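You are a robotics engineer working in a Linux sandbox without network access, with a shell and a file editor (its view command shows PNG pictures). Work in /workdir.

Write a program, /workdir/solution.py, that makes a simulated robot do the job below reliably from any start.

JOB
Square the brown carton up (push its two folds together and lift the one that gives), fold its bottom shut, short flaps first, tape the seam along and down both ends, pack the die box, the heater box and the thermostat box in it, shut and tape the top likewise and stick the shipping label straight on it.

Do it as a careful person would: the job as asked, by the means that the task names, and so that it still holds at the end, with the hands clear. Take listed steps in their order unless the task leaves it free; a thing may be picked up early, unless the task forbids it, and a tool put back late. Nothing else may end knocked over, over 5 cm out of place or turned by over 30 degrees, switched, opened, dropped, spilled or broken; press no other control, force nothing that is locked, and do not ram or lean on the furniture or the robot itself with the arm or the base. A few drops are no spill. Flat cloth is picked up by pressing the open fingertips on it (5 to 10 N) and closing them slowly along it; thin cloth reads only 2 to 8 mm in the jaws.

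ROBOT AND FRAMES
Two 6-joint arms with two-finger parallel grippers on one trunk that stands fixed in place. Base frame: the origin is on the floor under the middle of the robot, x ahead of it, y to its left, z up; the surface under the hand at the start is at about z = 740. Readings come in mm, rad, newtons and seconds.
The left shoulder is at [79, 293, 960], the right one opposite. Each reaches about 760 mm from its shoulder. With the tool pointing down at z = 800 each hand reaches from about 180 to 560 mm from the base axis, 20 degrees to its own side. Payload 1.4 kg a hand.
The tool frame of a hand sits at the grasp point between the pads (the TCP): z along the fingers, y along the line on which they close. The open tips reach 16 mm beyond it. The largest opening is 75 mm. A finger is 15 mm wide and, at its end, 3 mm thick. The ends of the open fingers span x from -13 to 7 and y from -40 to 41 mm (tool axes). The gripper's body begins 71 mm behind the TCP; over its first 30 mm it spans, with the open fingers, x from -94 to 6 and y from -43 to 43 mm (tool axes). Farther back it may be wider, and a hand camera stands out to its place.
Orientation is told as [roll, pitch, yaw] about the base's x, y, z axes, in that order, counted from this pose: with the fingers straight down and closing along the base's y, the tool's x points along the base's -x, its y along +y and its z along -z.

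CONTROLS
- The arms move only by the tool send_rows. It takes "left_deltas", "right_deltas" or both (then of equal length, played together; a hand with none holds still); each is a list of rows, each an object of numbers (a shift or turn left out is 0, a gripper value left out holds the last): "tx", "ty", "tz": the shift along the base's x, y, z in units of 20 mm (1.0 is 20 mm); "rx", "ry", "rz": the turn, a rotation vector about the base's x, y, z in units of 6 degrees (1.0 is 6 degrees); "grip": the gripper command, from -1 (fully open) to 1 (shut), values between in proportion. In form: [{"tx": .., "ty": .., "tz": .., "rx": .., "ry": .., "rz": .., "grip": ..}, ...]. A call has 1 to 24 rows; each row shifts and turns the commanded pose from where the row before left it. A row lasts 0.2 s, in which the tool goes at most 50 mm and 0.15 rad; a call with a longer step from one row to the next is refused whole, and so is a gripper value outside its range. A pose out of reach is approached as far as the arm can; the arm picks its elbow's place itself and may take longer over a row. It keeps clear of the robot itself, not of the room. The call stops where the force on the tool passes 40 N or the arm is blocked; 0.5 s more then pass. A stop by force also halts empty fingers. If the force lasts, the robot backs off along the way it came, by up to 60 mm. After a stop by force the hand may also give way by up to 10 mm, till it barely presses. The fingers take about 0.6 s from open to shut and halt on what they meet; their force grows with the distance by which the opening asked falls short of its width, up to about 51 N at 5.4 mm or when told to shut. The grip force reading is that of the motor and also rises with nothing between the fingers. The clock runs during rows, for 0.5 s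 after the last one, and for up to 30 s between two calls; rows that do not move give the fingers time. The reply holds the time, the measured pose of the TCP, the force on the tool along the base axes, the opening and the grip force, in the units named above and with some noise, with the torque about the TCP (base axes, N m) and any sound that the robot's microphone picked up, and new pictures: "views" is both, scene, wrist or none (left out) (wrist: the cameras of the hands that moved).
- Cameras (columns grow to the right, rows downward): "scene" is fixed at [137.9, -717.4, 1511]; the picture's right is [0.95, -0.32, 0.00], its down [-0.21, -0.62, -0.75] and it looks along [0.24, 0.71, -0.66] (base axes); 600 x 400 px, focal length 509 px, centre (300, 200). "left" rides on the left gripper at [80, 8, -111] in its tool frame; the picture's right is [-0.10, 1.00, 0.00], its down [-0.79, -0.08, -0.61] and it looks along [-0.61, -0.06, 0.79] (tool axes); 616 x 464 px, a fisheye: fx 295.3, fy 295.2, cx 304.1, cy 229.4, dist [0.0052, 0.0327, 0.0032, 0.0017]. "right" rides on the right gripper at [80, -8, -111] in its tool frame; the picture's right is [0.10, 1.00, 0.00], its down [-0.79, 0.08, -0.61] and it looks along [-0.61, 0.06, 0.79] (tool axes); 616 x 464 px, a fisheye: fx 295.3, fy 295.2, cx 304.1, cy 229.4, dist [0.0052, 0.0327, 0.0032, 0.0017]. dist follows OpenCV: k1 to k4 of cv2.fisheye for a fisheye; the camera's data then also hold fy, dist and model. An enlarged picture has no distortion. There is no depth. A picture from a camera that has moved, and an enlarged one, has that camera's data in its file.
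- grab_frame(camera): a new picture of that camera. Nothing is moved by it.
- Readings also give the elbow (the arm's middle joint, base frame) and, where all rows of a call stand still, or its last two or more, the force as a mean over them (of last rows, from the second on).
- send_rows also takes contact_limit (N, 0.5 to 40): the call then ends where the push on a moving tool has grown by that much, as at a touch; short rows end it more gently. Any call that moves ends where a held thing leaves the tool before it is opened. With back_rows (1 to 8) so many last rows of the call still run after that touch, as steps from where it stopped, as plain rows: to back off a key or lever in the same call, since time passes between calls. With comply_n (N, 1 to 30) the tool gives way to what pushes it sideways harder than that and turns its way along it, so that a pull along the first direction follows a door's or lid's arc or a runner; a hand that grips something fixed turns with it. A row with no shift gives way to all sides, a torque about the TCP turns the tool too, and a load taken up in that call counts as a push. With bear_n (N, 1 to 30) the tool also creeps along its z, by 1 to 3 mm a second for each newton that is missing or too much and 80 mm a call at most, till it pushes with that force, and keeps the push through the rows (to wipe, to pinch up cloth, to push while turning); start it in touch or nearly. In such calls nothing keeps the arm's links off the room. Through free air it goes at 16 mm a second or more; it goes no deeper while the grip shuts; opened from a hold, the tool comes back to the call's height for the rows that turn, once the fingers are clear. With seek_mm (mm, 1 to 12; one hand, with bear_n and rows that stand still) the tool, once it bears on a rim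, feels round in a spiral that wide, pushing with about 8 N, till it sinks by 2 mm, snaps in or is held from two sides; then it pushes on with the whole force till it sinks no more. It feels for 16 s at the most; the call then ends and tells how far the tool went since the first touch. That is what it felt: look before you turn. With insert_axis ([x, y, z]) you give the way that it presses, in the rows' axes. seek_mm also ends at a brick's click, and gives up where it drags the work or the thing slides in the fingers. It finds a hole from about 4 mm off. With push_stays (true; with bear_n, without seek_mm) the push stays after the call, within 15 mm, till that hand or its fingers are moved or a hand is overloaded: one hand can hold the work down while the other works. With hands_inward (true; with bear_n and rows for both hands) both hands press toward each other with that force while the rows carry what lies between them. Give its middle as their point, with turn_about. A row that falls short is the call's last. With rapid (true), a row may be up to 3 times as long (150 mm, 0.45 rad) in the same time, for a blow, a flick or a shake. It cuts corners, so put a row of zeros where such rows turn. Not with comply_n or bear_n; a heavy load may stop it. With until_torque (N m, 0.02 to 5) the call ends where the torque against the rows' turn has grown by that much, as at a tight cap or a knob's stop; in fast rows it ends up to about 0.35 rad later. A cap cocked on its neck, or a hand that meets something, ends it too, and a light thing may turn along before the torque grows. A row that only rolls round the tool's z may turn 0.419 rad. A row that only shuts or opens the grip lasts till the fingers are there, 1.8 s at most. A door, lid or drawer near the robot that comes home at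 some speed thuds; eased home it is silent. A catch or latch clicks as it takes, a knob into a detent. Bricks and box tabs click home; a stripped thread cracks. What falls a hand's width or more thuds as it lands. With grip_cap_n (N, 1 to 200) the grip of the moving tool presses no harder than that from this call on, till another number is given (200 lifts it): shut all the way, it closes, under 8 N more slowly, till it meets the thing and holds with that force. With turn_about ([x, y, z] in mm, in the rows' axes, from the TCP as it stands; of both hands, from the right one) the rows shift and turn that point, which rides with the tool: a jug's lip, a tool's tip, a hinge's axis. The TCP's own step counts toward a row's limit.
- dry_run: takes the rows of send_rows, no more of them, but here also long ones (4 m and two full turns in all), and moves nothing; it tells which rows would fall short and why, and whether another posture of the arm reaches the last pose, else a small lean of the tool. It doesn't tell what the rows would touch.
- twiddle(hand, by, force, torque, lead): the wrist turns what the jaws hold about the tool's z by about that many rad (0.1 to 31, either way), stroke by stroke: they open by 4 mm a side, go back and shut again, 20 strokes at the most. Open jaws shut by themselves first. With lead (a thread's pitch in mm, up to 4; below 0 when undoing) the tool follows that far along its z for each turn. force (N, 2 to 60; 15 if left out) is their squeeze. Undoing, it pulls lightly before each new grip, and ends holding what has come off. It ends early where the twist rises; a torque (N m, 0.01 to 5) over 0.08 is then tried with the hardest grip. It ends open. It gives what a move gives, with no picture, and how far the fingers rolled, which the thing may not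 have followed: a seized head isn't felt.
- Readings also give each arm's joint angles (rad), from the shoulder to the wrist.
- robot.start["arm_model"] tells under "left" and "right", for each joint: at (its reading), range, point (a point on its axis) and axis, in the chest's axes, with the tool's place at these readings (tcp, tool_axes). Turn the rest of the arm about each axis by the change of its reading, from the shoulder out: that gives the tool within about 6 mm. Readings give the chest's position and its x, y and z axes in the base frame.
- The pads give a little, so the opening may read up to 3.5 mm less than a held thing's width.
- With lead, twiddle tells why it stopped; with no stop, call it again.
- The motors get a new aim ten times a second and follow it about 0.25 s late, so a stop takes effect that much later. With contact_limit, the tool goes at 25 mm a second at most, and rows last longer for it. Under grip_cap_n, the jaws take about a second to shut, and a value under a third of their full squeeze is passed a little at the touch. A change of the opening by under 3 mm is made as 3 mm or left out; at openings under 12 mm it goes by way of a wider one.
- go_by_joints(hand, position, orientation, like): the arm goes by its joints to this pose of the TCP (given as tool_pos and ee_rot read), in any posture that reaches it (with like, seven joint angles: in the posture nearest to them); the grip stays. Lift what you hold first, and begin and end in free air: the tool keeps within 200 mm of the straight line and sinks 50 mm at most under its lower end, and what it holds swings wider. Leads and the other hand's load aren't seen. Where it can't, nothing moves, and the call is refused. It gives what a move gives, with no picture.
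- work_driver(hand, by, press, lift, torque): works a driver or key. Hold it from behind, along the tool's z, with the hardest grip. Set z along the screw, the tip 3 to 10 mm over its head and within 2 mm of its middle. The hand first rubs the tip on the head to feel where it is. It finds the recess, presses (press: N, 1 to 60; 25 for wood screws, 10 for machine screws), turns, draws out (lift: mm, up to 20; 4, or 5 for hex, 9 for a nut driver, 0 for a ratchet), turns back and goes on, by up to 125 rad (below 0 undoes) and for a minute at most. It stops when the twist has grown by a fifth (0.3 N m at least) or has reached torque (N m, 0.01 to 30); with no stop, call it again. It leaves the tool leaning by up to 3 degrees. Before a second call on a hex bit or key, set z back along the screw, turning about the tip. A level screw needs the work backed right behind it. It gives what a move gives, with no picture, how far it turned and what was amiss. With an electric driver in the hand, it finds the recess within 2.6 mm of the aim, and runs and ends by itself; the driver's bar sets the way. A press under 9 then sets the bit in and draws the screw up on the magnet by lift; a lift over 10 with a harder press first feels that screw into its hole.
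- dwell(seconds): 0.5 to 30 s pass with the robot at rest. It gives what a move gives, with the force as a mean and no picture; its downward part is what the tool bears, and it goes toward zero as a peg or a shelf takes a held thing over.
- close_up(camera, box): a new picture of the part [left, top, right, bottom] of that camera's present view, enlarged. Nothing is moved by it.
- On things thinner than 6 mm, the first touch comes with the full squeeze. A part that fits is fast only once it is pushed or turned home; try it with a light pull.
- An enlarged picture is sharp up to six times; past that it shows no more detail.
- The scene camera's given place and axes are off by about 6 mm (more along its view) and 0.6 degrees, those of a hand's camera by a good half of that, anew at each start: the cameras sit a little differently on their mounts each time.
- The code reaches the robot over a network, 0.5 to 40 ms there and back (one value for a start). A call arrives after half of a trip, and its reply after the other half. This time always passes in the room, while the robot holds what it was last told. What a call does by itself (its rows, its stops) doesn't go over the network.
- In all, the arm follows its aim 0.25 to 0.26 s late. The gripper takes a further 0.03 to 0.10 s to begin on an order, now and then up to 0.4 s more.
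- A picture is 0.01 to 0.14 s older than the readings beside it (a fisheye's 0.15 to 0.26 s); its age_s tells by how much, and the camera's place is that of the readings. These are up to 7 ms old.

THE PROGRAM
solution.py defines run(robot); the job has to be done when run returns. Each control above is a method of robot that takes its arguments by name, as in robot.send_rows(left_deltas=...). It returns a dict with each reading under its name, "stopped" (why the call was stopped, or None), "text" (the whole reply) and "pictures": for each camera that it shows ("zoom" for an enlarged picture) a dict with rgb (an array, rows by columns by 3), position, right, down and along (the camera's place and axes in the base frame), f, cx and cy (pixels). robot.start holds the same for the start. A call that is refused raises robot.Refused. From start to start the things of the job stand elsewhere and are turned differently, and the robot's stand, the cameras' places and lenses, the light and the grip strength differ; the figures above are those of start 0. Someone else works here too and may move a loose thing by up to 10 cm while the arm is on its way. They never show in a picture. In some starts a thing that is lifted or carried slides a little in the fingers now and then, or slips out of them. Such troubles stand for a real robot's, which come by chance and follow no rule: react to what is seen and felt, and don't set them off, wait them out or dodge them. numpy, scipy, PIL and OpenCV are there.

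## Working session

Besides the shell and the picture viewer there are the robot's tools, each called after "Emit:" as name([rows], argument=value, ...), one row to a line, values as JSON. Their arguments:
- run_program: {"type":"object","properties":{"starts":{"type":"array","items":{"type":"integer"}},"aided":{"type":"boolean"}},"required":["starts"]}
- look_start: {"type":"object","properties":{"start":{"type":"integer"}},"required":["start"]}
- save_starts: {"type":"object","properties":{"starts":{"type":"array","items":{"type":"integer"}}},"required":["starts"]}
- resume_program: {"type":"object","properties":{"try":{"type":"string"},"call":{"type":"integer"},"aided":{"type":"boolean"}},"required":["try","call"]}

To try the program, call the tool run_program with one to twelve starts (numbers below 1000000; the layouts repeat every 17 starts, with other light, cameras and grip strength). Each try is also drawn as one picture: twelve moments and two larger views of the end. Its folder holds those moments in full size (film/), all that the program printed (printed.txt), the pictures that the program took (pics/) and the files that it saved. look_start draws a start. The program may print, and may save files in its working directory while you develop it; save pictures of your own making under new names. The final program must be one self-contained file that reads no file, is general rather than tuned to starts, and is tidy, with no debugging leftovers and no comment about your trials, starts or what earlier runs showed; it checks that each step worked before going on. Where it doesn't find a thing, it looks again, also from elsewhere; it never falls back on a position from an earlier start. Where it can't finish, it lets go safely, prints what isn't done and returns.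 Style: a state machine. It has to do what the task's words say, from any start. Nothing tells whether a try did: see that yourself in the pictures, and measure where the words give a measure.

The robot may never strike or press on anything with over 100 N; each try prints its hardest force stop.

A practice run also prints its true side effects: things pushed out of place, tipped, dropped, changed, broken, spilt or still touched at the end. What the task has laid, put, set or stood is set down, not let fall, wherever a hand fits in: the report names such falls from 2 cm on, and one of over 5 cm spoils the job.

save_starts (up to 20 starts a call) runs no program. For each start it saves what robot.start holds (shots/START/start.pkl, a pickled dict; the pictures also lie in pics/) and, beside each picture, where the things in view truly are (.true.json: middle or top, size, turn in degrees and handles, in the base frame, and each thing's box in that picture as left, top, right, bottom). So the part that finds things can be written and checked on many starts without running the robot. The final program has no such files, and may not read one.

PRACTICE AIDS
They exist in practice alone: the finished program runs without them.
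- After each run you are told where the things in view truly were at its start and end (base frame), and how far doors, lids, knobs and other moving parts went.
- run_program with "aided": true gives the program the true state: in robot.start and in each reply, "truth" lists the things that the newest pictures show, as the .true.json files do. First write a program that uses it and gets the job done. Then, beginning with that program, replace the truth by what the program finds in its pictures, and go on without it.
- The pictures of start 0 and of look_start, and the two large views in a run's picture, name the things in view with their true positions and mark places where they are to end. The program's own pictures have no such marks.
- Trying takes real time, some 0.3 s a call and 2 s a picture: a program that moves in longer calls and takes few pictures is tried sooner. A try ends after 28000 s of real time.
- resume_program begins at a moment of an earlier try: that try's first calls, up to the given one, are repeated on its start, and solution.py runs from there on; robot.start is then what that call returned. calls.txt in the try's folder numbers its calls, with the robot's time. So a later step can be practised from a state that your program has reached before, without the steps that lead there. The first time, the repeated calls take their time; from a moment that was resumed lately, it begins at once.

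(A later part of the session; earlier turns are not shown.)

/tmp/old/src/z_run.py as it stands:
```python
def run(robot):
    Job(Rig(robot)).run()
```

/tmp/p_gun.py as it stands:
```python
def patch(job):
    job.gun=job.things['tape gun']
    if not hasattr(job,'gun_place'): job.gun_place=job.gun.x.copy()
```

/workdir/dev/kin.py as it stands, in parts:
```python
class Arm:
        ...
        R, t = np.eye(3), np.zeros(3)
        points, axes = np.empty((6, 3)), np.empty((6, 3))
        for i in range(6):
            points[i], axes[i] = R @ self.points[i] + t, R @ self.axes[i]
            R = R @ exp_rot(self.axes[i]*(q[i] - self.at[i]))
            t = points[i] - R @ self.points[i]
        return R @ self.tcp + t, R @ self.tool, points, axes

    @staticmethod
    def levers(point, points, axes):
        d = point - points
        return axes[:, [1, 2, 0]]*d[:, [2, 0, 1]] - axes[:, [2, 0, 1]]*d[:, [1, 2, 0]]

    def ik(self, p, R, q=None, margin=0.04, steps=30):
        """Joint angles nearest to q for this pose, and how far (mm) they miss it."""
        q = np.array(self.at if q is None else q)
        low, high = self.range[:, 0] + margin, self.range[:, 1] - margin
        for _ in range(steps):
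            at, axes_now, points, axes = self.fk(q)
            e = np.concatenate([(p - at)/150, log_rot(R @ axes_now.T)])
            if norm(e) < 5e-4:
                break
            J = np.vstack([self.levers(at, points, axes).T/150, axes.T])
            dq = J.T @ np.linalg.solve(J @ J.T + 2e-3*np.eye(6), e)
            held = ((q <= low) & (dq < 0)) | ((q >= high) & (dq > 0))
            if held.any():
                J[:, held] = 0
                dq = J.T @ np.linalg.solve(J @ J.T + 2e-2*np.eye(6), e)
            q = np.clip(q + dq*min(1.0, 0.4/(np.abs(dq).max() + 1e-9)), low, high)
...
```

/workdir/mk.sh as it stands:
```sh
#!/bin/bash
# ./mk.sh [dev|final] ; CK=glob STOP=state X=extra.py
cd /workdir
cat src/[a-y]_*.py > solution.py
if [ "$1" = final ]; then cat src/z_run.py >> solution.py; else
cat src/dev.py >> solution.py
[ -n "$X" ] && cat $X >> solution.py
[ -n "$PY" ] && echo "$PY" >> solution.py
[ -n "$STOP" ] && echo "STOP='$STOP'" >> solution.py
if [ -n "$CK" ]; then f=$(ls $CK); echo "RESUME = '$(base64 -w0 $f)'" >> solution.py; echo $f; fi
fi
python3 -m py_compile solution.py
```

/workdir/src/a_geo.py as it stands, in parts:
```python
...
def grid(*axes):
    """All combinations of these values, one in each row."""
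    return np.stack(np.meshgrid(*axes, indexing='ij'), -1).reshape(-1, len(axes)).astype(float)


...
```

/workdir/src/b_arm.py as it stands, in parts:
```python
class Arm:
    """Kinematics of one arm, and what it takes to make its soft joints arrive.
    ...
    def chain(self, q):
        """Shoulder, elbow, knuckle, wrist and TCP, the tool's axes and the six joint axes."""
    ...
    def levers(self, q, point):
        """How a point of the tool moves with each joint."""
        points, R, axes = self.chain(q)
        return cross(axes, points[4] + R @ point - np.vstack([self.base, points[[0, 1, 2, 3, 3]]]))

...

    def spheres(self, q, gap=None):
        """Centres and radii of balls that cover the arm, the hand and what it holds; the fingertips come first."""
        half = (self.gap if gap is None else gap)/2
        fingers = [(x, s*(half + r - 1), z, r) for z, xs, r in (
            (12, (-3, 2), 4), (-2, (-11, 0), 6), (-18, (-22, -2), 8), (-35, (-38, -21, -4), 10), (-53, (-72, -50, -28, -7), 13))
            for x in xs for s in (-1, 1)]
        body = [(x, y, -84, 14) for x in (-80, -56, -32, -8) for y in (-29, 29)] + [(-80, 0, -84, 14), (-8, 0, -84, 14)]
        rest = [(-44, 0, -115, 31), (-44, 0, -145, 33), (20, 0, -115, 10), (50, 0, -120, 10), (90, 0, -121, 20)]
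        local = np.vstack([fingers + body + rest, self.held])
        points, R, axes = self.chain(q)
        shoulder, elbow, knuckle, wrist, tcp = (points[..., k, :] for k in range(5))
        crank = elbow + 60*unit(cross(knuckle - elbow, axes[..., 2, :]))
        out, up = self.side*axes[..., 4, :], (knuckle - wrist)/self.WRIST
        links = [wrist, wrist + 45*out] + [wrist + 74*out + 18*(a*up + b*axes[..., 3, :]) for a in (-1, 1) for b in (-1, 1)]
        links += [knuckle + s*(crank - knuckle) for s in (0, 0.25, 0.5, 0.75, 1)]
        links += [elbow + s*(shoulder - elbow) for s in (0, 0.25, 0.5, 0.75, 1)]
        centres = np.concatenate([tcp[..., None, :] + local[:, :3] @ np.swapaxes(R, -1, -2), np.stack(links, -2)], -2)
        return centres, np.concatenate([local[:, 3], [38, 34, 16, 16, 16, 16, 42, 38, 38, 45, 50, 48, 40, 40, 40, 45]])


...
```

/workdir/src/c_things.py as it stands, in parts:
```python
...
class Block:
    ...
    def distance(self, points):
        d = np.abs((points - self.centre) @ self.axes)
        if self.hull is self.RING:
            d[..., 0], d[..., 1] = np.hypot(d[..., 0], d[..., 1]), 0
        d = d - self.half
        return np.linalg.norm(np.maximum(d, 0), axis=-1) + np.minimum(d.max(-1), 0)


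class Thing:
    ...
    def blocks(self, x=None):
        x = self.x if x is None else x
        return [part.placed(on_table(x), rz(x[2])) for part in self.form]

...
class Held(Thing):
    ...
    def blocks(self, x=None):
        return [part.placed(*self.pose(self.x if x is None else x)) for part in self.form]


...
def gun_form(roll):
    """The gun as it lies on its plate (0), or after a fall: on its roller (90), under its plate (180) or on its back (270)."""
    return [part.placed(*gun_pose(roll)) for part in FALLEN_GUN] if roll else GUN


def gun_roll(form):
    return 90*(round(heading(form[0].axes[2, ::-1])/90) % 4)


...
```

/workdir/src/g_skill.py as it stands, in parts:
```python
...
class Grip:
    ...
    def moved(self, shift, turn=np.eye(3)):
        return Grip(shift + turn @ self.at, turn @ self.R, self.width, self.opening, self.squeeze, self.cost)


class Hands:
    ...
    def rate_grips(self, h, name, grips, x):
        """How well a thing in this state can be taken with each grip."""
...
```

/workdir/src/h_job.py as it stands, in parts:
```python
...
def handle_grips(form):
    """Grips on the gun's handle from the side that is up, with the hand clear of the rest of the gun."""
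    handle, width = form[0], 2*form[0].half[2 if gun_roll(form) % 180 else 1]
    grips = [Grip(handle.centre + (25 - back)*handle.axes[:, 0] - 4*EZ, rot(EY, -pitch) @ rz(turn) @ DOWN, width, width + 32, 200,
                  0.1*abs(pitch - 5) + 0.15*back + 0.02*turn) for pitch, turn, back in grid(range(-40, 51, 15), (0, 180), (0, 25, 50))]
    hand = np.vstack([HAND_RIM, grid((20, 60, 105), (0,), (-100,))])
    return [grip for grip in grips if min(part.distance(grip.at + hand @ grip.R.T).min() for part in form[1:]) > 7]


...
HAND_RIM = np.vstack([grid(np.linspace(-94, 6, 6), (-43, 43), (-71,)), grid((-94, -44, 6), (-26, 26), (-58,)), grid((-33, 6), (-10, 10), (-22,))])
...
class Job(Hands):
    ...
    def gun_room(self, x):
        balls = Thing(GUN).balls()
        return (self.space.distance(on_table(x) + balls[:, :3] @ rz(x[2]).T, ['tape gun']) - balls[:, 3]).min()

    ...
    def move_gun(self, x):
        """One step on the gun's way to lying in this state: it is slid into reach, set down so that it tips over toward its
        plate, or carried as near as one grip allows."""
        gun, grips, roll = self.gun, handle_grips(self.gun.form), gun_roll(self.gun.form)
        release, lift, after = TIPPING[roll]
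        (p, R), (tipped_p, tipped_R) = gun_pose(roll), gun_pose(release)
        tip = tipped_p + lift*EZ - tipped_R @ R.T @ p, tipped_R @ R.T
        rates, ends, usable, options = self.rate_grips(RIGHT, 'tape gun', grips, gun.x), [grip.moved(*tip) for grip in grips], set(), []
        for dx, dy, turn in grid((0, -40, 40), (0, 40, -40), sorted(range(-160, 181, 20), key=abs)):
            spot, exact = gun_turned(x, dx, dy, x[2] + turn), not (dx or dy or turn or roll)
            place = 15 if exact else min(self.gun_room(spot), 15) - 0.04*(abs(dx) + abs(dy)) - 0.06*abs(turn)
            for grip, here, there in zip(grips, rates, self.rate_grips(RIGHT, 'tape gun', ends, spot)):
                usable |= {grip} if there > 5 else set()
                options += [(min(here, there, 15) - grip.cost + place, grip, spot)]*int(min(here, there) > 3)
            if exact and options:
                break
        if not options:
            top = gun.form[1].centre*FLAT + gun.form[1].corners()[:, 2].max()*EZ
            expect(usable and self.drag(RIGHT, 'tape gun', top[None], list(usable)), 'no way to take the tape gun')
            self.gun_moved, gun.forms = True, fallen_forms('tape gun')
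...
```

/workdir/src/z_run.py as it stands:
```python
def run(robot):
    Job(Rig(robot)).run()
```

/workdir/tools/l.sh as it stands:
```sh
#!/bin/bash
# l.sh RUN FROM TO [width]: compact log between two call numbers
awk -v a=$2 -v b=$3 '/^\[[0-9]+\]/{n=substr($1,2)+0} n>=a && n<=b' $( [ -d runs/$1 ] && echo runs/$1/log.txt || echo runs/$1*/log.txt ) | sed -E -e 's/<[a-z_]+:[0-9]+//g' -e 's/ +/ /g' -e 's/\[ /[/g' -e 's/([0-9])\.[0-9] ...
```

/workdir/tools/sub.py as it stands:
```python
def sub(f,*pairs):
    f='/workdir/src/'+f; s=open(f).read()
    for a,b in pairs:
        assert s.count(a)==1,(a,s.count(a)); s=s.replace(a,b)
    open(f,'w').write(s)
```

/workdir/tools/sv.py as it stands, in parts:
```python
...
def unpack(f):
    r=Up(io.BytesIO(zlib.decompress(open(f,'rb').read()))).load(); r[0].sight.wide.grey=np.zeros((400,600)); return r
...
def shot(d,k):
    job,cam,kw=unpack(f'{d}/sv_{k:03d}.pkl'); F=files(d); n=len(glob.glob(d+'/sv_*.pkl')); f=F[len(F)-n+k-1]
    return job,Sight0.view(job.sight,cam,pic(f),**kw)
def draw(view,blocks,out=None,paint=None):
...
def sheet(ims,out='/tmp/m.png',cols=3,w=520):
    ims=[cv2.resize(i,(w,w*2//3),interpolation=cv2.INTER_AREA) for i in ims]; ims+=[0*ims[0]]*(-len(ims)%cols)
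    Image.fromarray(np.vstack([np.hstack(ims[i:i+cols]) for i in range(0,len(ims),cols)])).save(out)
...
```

View /workdir/runs/099_start25/film.png

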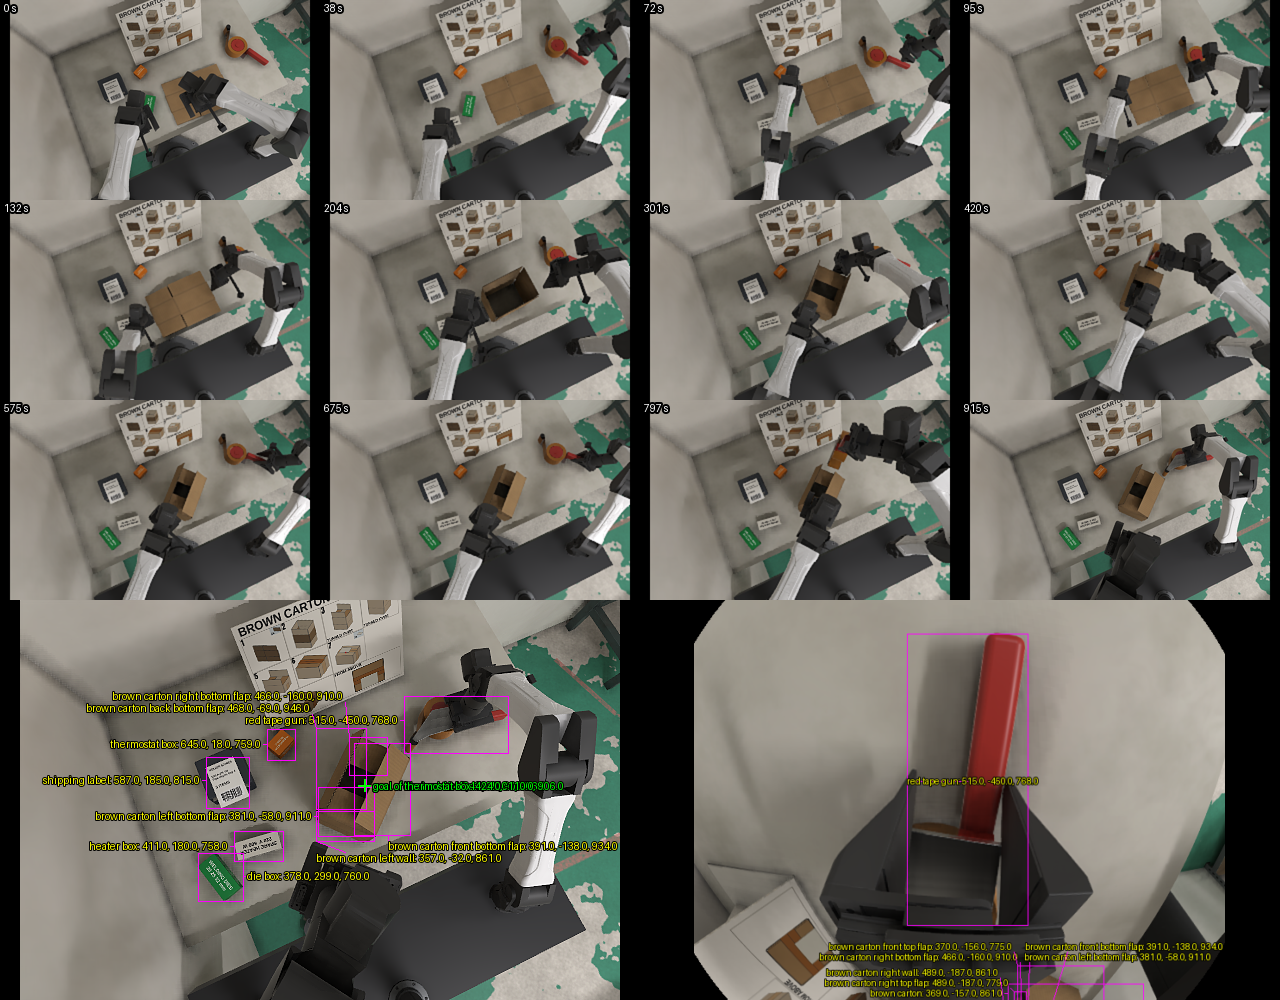

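```bash
cd /workdir && cat > /tmp/a.py <<'EOF'
exec(open('/workdir/tools/sv.py').read())
ims=[]
for k,k2 in ((3,4),(7,7),(9,10)):
    job,v=shot('runs/099_start25',k); j2=unpack(f'runs/099_start25/sv_{k2:03d}.pkl')[0]; g=j2.things['tape gun']; print(k,gun_roll(g.form),g.x)
    ims.append(draw(v,g.blocks()))
sheet(ims,cols=3,w=560)
EOF
python3 /tmp/a.py
```

```text
3 270 [ 580.8 -468.2  100.1]
7 180 [ 506.2 -446.2   77.6]
9 180 [ 504.1 -446.5   76.9]
```

View /tmp/m.png

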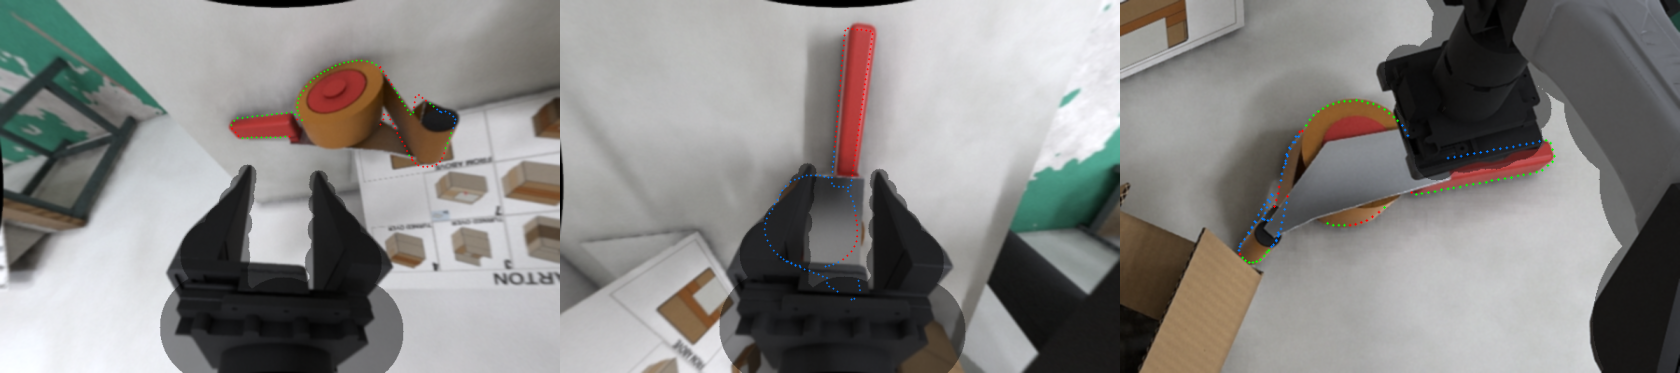

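```bash
cd /workdir && cat > /tmp/e2.py <<'EOF'
exec(open('tools/sub.py').read())
s=open('src/b_arm.py').read()
def cut(a,b):
    i=s.index(a); j=s.index(b,i); return s[i:j]
sub('b_arm.py',
(cut("    def spheres(self","        points, R, axes = self.chain(q)\n        shoulder"),
'''    @staticmethod
    def hand_balls(gap):
        """Balls that cover the hand, as centres in the tool's axes and radii; the fingertips come first."""
        fingers = [(x, s*(gap/2 + r - 1), z, r) for z, xs, r in (
            (12, (-3, 2), 4), (-2, (-11, 0), 6), (-18, (-22, -2), 8), (-35, (-38, -21, -4), 10), (-53, (-72, -50, -28, -7), 13))
            for x in xs for s in (-1, 1)]
        body = [(x, y, -84, 14) for x in (-80, -56, -32, -8) for y in (-29, 29)] + [(-80, 0, -84, 14), (-8, 0, -84, 14)]
        return np.array(fingers + body + [(-44, 0, -115, 31), (-44, 0, -145, 33), (20, 0, -115, 10), (50, 0, -120, 10), (90, 0, -121, 20)])

    def spheres(self, q, gap=None):
        """Centres and radii of balls that cover the hand, what it holds and the arm."""
        local = np.vstack([self.hand_balls(self.gap if gap is None else gap), self.held])
'''))
sub('h_job.py',
("""    hand = np.vstack([HAND_RIM, grid((20, 60, 105), (0,), (-100,))])
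    return [grip for grip in grips if min(part.distance(grip.at + hand @ grip.R.T).min() for part in form[1:]) > 7]""",
"""    hand = Arm.hand_balls(width)
    return [grip for grip in grips if min((part.distance(grip.at + hand[:, :3] @ grip.R.T) - hand[:, 3]).min() for part in form[1:]) > 6]"""))
EOF
python3 /tmp/e2.py; cat > /tmp/r.py <<'EOF'
exec(open('/workdir/tools/gundry.py').read().split("if __name__=='__main__':\n    r=")[0])
for roll in (0,90,180,270):
    f=gun_form(roll); print(roll,' '.join(f"{np.degrees(np.arcsin(g.R[0,2])):.0f}{'+' if g.R[0,0]>0 else '-'}{g.at[0]:.0f}" for g in handle_grips(f)))
EOF
python3 /tmp/r.py; python3 tools/gundry.py 0 13 | cut -d' ' -f1,7- | cut -c1-230
```

```text
0 -25+-62 -25+-87 -25+-112 -10--112 -10+-62 -10+-87 -10+-112 5--87 5--112 5+-62 5+-87 5+-112 20--62 20--87 20--112 20+-62 20+-87 20+-112 35--62 35--87 35--112 35+-62 35+-87 35+-112 50--62 50--87 50--112 50+-62 50+-87 50+-112
90 5+-59 5+-84 5+-109 20--84 20--109 20+-59 20+-84 20+-109 35--84 35--109 35+-59 35+-84 35+-109 50--59 50--84 50--109 50+-59 50+-84 50+-109
180 -25+-87 -25+-112 -10+-62 -10+-87 -10+-112 5--112 5+-62 5+-87 5+-112 20--87 20--112 20+-62 20+-87 20+-112 35--62 35--87 35--112 35+-62 35+-87 35+-112 50--62 50--87 50--112 50+-62 50+-87 50+-112
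270 -10+-87 -10+-110 5+-64 5+-87 5+-110 20+-64 20+-87 20+-110 35--87 35--110 35+-64 35+-87 35+-110 50--87 50--110 50+-64 50+-87 50+-110
4 place[ 439 -475  45] from (453, -518, 98) 270: [ 496 -443 165]r0 m18 3s; [ 439 -475  45]r0 m7 0s;
8 place[ 451 -508  45] from (583, -468, 99) 270: DRAG [ 508 -418  99]r270 m18 4s; [ 468 -476 165]r0 m18 4s; [ 451 -508  45]r0 m19 0s;
13 place[ 467 -515  39] from (657, -450, 105) 0: DRAG [ 582 -375 105]r0 m37 3s; DRAG [ 532 -375 105]r0 m38 4s; <rleave:322 4> [ 467 -515  39]r0 m4 0s;
1 place[ 480 -530  39] from (661, -374, 96) 0: overlap
12 place[ 429 -503  45] from (551, -536, 152) 180: DRAG [ 501 -511 152]r180 m15 3s; [ 413 -457 -35]r270 m4 4s; DRAG [ 463 -457 -35]r270 m15 5s; [ 442 -474 -95]r0 m7 2s; [ 429 -503  45]r0 m25 2s;
14 place[ 407 -525  45] from (460, -569, 2) 270: [ 448 -500 -75]r0 m7 3s; [ 407 -525  45]r0 m26 1s;
2 place[ 408 -512  45] from (653, -428, 131) 270: DRAG [ 578 -353 131]r270 m36 3s; DRAG [ 503 -353 131]r270 m36 2s; [ 422 -493 145]r0 m12 2s; [ 408 -512  45]r0 m24 0s;
10 place[ 490 -503  39] from (660, -376, 0) 180: [ 515 -468 -21]r270 m7 4s; [ 476 -481  -1]r0 m7 4s; [ 490 -503  39]r0 m32 0s;
6 place[ 511 -489  45] from (390, -397, 31) 270: [ 525 -460 -95]r0 m12 3s; [ 511 -489  45]r0 m27 1s;
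1 place[ 480 -530  39] from (542, -505, 76) 270: DRAG [ 492 -455  76]r270 m27 3s; [ 500 -463 -101]r0 m15 3s; [ 480 -530  39]r0 m26 2s;
6 place[ 511 -489  45] from (417, -412, 116) 0: [ 511 -489  45]r0 m20 0s;
4 place[ 439 -475  45] from (495, -330, 176) 270: <rtake:271 1> [ 496 -443 165]r0 m1 3s; [ 439 -475  45]r0 m7 0s;
6 place[ 511 -489  45] from (575, -407, 70) 270: DRAG [ 550 -382  70]r270 m27 4s; [ 525 -420 -95]r0 m15 5s; [ 511 -489  45]r0 m26 1s;
14 place[ 407 -525  45] from (596, -448, 55) 0: DRAG [ 546 -448  55]r0 m20 5s; [ 407 -525  45]r0 m17 0s;
7 place[ 420 -524  39] from (646, -346, 64) 180: DRAG [ 571 -346  64]r180 m36 5s; [ 409 -477 -41]r270 m5 4s; DRAG [ 434 -477 -41]r270 m15 4s; [ 468 -459 -81]r0 m6 3s; [ 420 -524  39]r0 m33 1s;
11 place[ 379 -518  45] from (476, -431, 60) 180: [ 434 -473 185]r270 m18 3s; [ 433 -499 145]r0 m14 3s; [ 379 -518  45]r0 m27 0s;
12 place[ 429 -503  45] from (647, -523, 112) 90: DRAG [ 572 -448 112]r90 m29 4s; DRAG [ 497 -398 112]r90 m30 3s; DRAG [ 472 -398 112]r90 m19 3s; [ 429 -503  45]r0 m11 3s;
0 place[ 418 -515  39] from (629, -383, 43) 0: overlap
```

```bash
cd /workdir && cat > /tmp/e2.py <<'EOF'
exec(open('tools/sub.py').read())
sub('h_job.py',
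("""    hand = Arm.hand_balls(width)
    return [grip for grip in grips if min((part.distance(grip.at + hand[:, :3] @ grip.R.T) - hand[:, 3]).min() for part in form[1:]) > 6]""",
"""    hand, need = Arm.hand_balls(width), 6 if gun_roll(form) else 2
    return [grip for grip in grips if min((part.distance(grip.at + hand[:, :3] @ grip.R.T) - hand[:, 3]).min() for part in form[1:]) > need]"""),
("""        rates, ends, usable, options = self.rate_grips(RIGHT, 'tape gun', grips, gun.x), [grip.moved(*tip) for grip in grips], set(), []
""","""        rates, ends = self.rate_grips(RIGHT, 'tape gun', grips, gun.x), [grip.moved(*tip) for grip in grips]
        onward, usable, options = handle_grips(gun_form(after))[::3], set(), []
"""),
("""            place = 15 if exact else min(self.gun_room(spot), 15) - 0.04*(abs(dx) + abs(dy)) - 0.06*abs(turn)
""","""            room = min(self.gun_room(spot), self.rate_grips(RIGHT, 'tape gun', onward, spot).max(), 15)
            place = 15 if exact else room - 0.04*(abs(dx) + abs(dy)) - 0.06*abs(turn)
"""),
("handle_grips(gun_form(after))[::3]","handle_grips(gun_form(after))"))
EOF
python3 /tmp/e2.py; python3 /tmp/r.py | head -1; python3 tools/gundry.py 0 4 | cut -d' ' -f1,7- | cut -c1-230; CK='runs/098_start25/ck_0471_tape_end.pkl' STOP=check_tape X=/tmp/p_gun.py PY="MAXT=4; STATE='ready_gun'" ./mk.sh
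```

```text
0 -25+-62 -25+-87 -25+-112 -10--112 -10+-62 -10+-87 -10+-112 5--62 5--87 5--112 5+-62 5+-87 5+-112 20--62 20--87 20--112 20+-62 20+-87 20+-112 35--62 35--87 35--112 35+-62 35+-87 35+-112 50--62 50--87 50--112 50+-62 50+-87 50+-112
4 place[ 439 -475  45] from (453, -518, 98) 270: [ 496 -443 165]r0 m18 5s; [ 439 -475  45]r0 m7 0s;
8 place[ 451 -508  45] from (583, -468, 99) 270: DRAG [ 508 -418  99]r270 m18 6s; [ 468 -476 165]r0 m18 5s; [ 451 -508  45]r0 m19 0s;
13 place[ 467 -515  39] from (657, -450, 105) 0: DRAG [ 582 -375 105]r0 m37 5s; DRAG [ 532 -375 105]r0 m38 7s; <rleave:322 4> [ 467 -515  39]r0 m4 0s;
1 place[ 480 -530  39] from (661, -374, 96) 0: overlap
12 place[ 429 -503  45] from (551, -536, 152) 180: DRAG [ 501 -511 152]r180 m15 4s; [ 446 -471 165]r270 m16 4s; [ 484 -458 185]r0 m17 5s; [ 429 -503  45]r0 m21 0s;
14 place[ 403 -523  39] from (460, -569, 2) 270: [ 424 -495 -101]r0 m7 5s; [ 403 -523  39]r0 m34 2s;
2 place[ 408 -512  45] from (653, -428, 131) 270: DRAG [ 578 -353 131]r270 m36 6s; DRAG [ 503 -353 131]r270 m36 5s; [ 422 -493 145]r0 m12 4s; [ 408 -512  45]r0 m24 0s;
10 place[ 490 -503  39] from (660, -376, 0) 180: [ 515 -468 -21]r270 m7 4s; [ 476 -481  -1]r0 m7 4s; [ 490 -503  39]r0 m24 0s;
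6 place[ 511 -489  45] from (390, -397, 31) 270: [ 525 -460 -95]r0 m12 5s; [ 511 -489  45]r0 m19 1s;
runs/098_start25/ck_0471_tape_end.pkl
```

Emit:
resume_program(try="098_start25", call=471, aided=true)

```text
start 25: the program ran to its end; ended at 869 s after 39 calls; force stops 0; side effects: none; picture: runs/100_start25/film.png
truly, at the start (base frame, mm): brown carton middle [412.0, -149.0, 742.0], turned -93.0 degrees; die box middle [450.0, 51.0, 760.0], turned 145.0 degrees; brown carton inside top [367.0, -146.0, 813.0], turned -93.0 degrees; heater box middle [411.0, 180.0, 758.0], turned 82.0 degrees; thermostat box middle [645.0, 18.0, 759.0], turned 116.0 degrees; shipping label middle [587.0, 185.0, 815.0], turned -90.0 degrees; brown carton left bottom flap middle [331.0, -114.0, 748.0], turned to 0.0 degrees (shut 90.0, open 0.0); brown carton front bottom flap middle [326.0, -144.0, 742.0], turned to 0.0 degrees (shut 90.0, open 0.0); brown carton left wall middle [413.0, -119.0, 748.0], turned to 2.0 degrees (shut 90.0, open 0.0); brown carton back bottom flap middle [317.0, -284.0, 751.0], turned to 0.0 degrees (shut 90.0, open 0.0); brown carton back wall middle [404.0, -289.0, 751.0], turned to 178.0 degrees (shut 90.0, open 0.0); brown carton left top flap middle [496.0, -124.0, 748.0], turned to 0.0 degrees (shut 90.0, open 0.0); brown carton front top flap middle [498.0, -154.0, 742.0], turned to 0.0 degrees (shut 90.0, open 0.0); brown carton back top flap middle [490.0, -294.0, 751.0], turned to 0.0 degrees (shut 90.0, open 0.0); label feeder middle [613.0, 185.0, 777.0], turned -90.0 degrees
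truly, at the end (base frame, mm): brown carton middle [369.0, -157.0, 861.0], turned -50.0 degrees; die box middle [378.0, 299.0, 760.0], turned -164.0 degrees; brown carton inside top [424.0, -110.0, 906.0], turned -50.0 degrees; heater box middle [411.0, 180.0, 758.0], turned 82.0 degrees; thermostat box middle [645.0, 18.0, 759.0], turned 116.0 degrees; shipping label middle [587.0, 185.0, 815.0], turned -90.0 degrees; red tape gun middle [516.0, -538.0, 769.0], turned 39.0 degrees; brown carton left bottom flap middle [381.0, -58.0, 911.0], turned to 86.2 degrees (shut 90.0, open 0.0); brown carton front bottom flap middle [391.0, -138.0, 934.0], turned to 53.1 degrees (shut 90.0, open 0.0); brown carton back bottom flap middle [468.0, -69.0, 946.0], turned to 19.3 degrees (shut 90.0, open 0.0); brown carton left wall middle [357.0, -32.0, 861.0], turned to 91.0 degrees (shut 90.0, open 0.0); brown carton right bottom flap middle [466.0, -160.0, 910.0], turned to 87.8 degrees (shut 90.0, open 0.0); brown carton back wall middle [477.0, -62.0, 861.0], turned to 89.0 degrees (shut 90.0, open 0.0); brown carton left top flap middle [357.0, -32.0, 779.0], turned to 0.0 degrees (shut 90.0, open 0.0); brown carton right wall middle [489.0, -187.0, 861.0], turned to 91.0 degrees (shut 90.0, open 0.0); brown carton front top flap middle [370.0, -156.0, 775.0], turned to 1.5 degrees (shut 90.0, open 0.0)
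truly, parts that move: brown carton left bottom flap turns from 90 (shut) to 0 (open) degrees: 0 at the start, 0 to 86.2 on the way, 86.2 at the end; brown carton front bottom flap turns from 90 (shut) to 0 (open) degrees: 0 at the start, 0 to 53.1 on the way, 53.1 at the end; brown carton left wall turns from 90 (shut) to 0 (open) degrees: 2 at the start, 2 to 91 on the way, 91 at the end; brown carton back bottom flap turns from 90 (shut) to 0 (open) degrees: 0 at the start, 0 to 19.3 on the way, 19.3 at the end; brown carton back wall turns from 90 (shut) to 0 (open) degrees: 178 at the start, 89 to 178 on the way, 89 at the end; brown carton left top flap turns from 90 (shut) to 0 (open) degrees: 0 at the start, 0 to 0 on the way, 0 at the end; brown carton front top flap turns from 90 (shut) to 0 (open) degrees: 0 at the start, 0 to 1.5 on the way, 1.5 at the end; brown carton back top flap turns from 90 (shut) to 0 (open) degrees: 0 at the start, -0.3 to 0 on the way, -0.3 at the end
Not done: tape the bottom, pack the boxes, shut the top, tape the top, stick the label on straight, put the tape gun back
calls 510 t 869
```

```bash
cd /workdir && tools/l.sh 100 479 520 130 | grep -v pic#; CK='runs/098_start28/ck_0433_ready_box.pkl' STOP=pack X=/tmp/p_gun.py PY="MAXT=4" ./mk.sh
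```

```text
[479] t826 drag:1736<ready | r [593 -470 799] e[3 -1 6] r1 F[0 0 8] g0
[480] t827 press:1295<bring_gun | r [596 -471 797] e[6 -2 4] r2 F[1 -2 10] g0
[481] t828 press:1298<bring_gun | r [594 -471 798] e[5 -1 1] r1 F[-1 -1 5] g0
[482] t829 press:1295<bring_gun | r [594 -471 798] e[5 -1 1] r1 F[1 -2 5] g0
[483] t830 press:1298<bring_gun | r [592 -469 799] e[2 0 0] r1 F[0 0 2] g0
[484] t834 drag:1738<ready | r [514 -394 799] e[0 0 0] r0 F[4 -3 6] g0
[485] t836 drag:1740<ready | r [513 -395 847] e[-1 0 -1] r0 F[0 -1 -2] g0
=== ready_gun call 485 t836
[486] t839 make_way:761<ready_g | r [348 -588 1254] e[-3 1 10] r2 F[0 0 -2] g0
 LOCATE tape gun x=[519 -433 83] err=?
[488] t844 grasp:1497<bring_gun | r [522 -499 812] e[-6 2 -6] r1 F[-5 2 0] g0
[489] t845 grasp:1497<bring_gun | r [529 -500 819] e[0 1 0 ] r1 F[-6 2 0] g52
 RECHECK tape gun x=[515 -433 83] err=[-6 -5 0 ] m0 s0 n42
[492] t847 grasp:1499<bring_gun | r [529 -499 792] e[3 0 -3 ] r1 F[5 -2 0] g52
[493] t848 grasp:1499<bring_gun | r [522 -498 790] e[-4 1 -4] r1 F[4 -2 -1] g52
[494] t849 grasp:1499<bring_gun | r [525 -499 794] e[-1 0 -1] r0 F[0 -1 -2] g52
[495] t850 grasp:1500<bring_gun | r [530 -498 767] e[3 -1 2 ] r1 F[0 -1 1] g52
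[496] t853 grasp:1505<bring_gun | r [529 -496 749] e[2 -1 0] r1 F[0 -2 5] g22
[497] t854 take:1519<ready | r [522 -496 779] e[-3 1 -10] r1 F[-1 0 -6] g22
[498] t857 move_gun:1789 | r [468 -598 794] e[-2 -2 4] r1 F[-4 2 -3] g22
[499] t858 put:1561<ready_ | r [472 -596 781] e[1 -1 4 ] r1 F[-5 3 -4] g22
[501] t860 put:1562<ready_ | r [471 -596 778] e[0 0 -6] r0 F[6 -3 -5] g22
[502] t861 put:1562<ready_ | r [464 -592 780] e[-5 3 -4] r2 F[-2 1 -6] g22
[503] t862 put:1562<ready_ | r [469 -595 780] e[0 0 -4] r0 F[0 1 -5] g22
[504] t863 lower:1545<bring_gun: | r [471 -597 773] e[0 0 0] r0 F[1 -1 -3] g22
[505] t864 lower:1545<bring_gun: | r [472 -598 768] e[2 -1 4] r1 F[0 0 -2] g22
[506] t865 lower:1545<bring_gun: | r [473 -599 767] e[3 -2 4 ] r1 F[1 -1 0] g22
[507] t866 lower:1545<bring_gun: | r [473 -599 767] e[3 -2 3] r1 F[-2 0 1] g22
[508] t867 let_go:1555 | r [473 -597 746] e[1 -1 -1 ] r1 F[-2 2 1] g52
[509] t869 leave:1570<bring_gun: | r [469 -601 845] e[3 -1 10] r2 F[-1 0 -1] g52
=== ready_gun call 509 t869
 LOCATE tape gun x=[513 -543 39] err=[-3 -5 0]
=== check_tape call 510 t869
runs/098_start28/ck_0433_ready_box.pkl
```

Emit:
resume_program(try="098_start28", call=433, aided=true)

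```text
start 28: the program ran to its end; ended at 720 s after 18 calls; force stops 0; side effects: none; picture: runs/101_start28/film.png
truly, at the start (base frame, mm): die box middle [212.0, 156.0, 760.0], turned -121.0 degrees; brown carton inside top [430.0, -81.0, 813.0], turned 179.0 degrees; heater box middle [341.0, 222.0, 758.0], turned -165.0 degrees; thermostat box middle [443.0, 64.0, 759.0], turned -47.0 degrees; shipping label middle [460.0, 195.0, 815.0], turned -90.0 degrees; brown carton back wall middle [289.0, -122.0, 751.0], turned to 178.0 degrees (shut 90.0, open 0.0); brown carton back bottom flap middle [291.0, -36.0, 751.0], turned to 0.0 degrees (shut 90.0, open 0.0); brown carton back top flap middle [287.0, -208.0, 751.0], turned to 0.0 degrees (shut 90.0, open 0.0); brown carton right top flap middle [257.0, -204.0, 744.0], turned to -0.0 degrees (shut 90.0, open 0.0); brown carton left wall middle [459.0, -126.0, 748.0], turned to 2.0 degrees (shut 90.0, open 0.0); brown carton front bottom flap middle [431.0, -39.0, 742.0], turned to 0.0 degrees (shut 90.0, open 0.0); label feeder middle [486.0, 195.0, 777.0], turned -90.0 degrees; brown carton front top flap middle [427.0, -212.0, 742.0], turned to 0.0 degrees (shut 90.0, open 0.0); brown carton left bottom flap middle [461.0, -44.0, 748.0], turned to 0.0 degrees (shut 90.0, open 0.0); brown carton left top flap middle [457.0, -209.0, 748.0], turned to 0.0 degrees (shut 90.0, open 0.0); red tape gun middle [364.0, -466.0, 769.0], turned 10.0 degrees
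truly, at the end (base frame, mm): brown carton middle [307.0, -124.0, 792.0], turned 87.0 degrees; die box middle [261.0, 84.0, 760.0], turned -118.0 degrees; heater box middle [341.0, 222.0, 758.0], turned -165.0 degrees; thermostat box middle [241.0, 296.0, 759.0], turned 15.0 degrees; shipping label middle [460.0, 195.0, 815.0], turned -90.0 degrees; label feeder middle [486.0, 195.0, 777.0], turned -90.0 degrees; brown carton right top flap middle [384.0, -25.0, 875.0], turned to 0.0 degrees (shut 90.0, open 0.0); brown carton right wall middle [385.0, -25.0, 793.0], turned to 88.2 degrees (shut 90.0, open 0.0); brown carton left top flap middle [373.0, -228.0, 875.0], turned to 0.0 degrees (shut 90.0, open 0.0); brown carton right bottom flap middle [384.0, -60.0, 746.0], turned to 89.9 degrees (shut 90.0, open 0.0); brown carton back top flap middle [450.0, -128.0, 879.0], turned to 1.1 degrees (shut 90.0, open 0.0); brown carton front top flap middle [307.0, -124.0, 879.0], turned to 0.7 degrees (shut 90.0, open 0.0); brown carton back wall middle [451.0, -128.0, 793.0], turned to 91.8 degrees (shut 90.0, open 0.0); red tape gun middle [410.0, -520.0, 769.0], turned 44.0 degrees; brown carton left wall middle [374.0, -228.0, 793.0], turned to 88.2 degrees (shut 90.0, open 0.0); brown carton front bottom flap middle [343.0, -126.0, 742.0], turned to 90.2 degrees (shut 90.0, open 0.0)
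truly, parts that move: brown carton back wall turns from 90 (shut) to 0 (open) degrees: 178 at the start, 45 to 178 on the way, 91.8 at the end; brown carton back bottom flap turns from 90 (shut) to 0 (open) degrees: 0 at the start, -0.5 to 90.4 on the way, 89.8 at the end; brown carton back top flap turns from 90 (shut) to 0 (open) degrees: 0 at the start, 0 to 3.9 on the way, 1.1 at the end; brown carton right top flap turns from 90 (shut) to 0 (open) degrees: -0 at the start, -0.1 to -0 on the way, 0 at the end; brown carton left wall turns from 90 (shut) to 0 (open) degrees: 2 at the start, 2 to 135 on the way, 88.2 at the end; brown carton front bottom flap turns from 90 (shut) to 0 (open) degrees: 0 at the start, -0.4 to 90.4 on the way, 90.2 at the end; brown carton front top flap turns from 90 (shut) to 0 (open) degrees: 0 at the start, -2.2 to 2.3 on the way, 0.7 at the end; brown carton left bottom flap turns from 90 (shut) to 0 (open) degrees: 0 at the start, 0 to 142.3 on the way, 89.9 at the end
Not done: pack the boxes, shut the top, tape the top, stick the label on straight, put the tape gun back
calls 451 t 719
```

```bash
cd /workdir && tar czf bak/src_101.tgz src && PY="MAXT=7" ./mk.sh
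```

```text
(no output)
```

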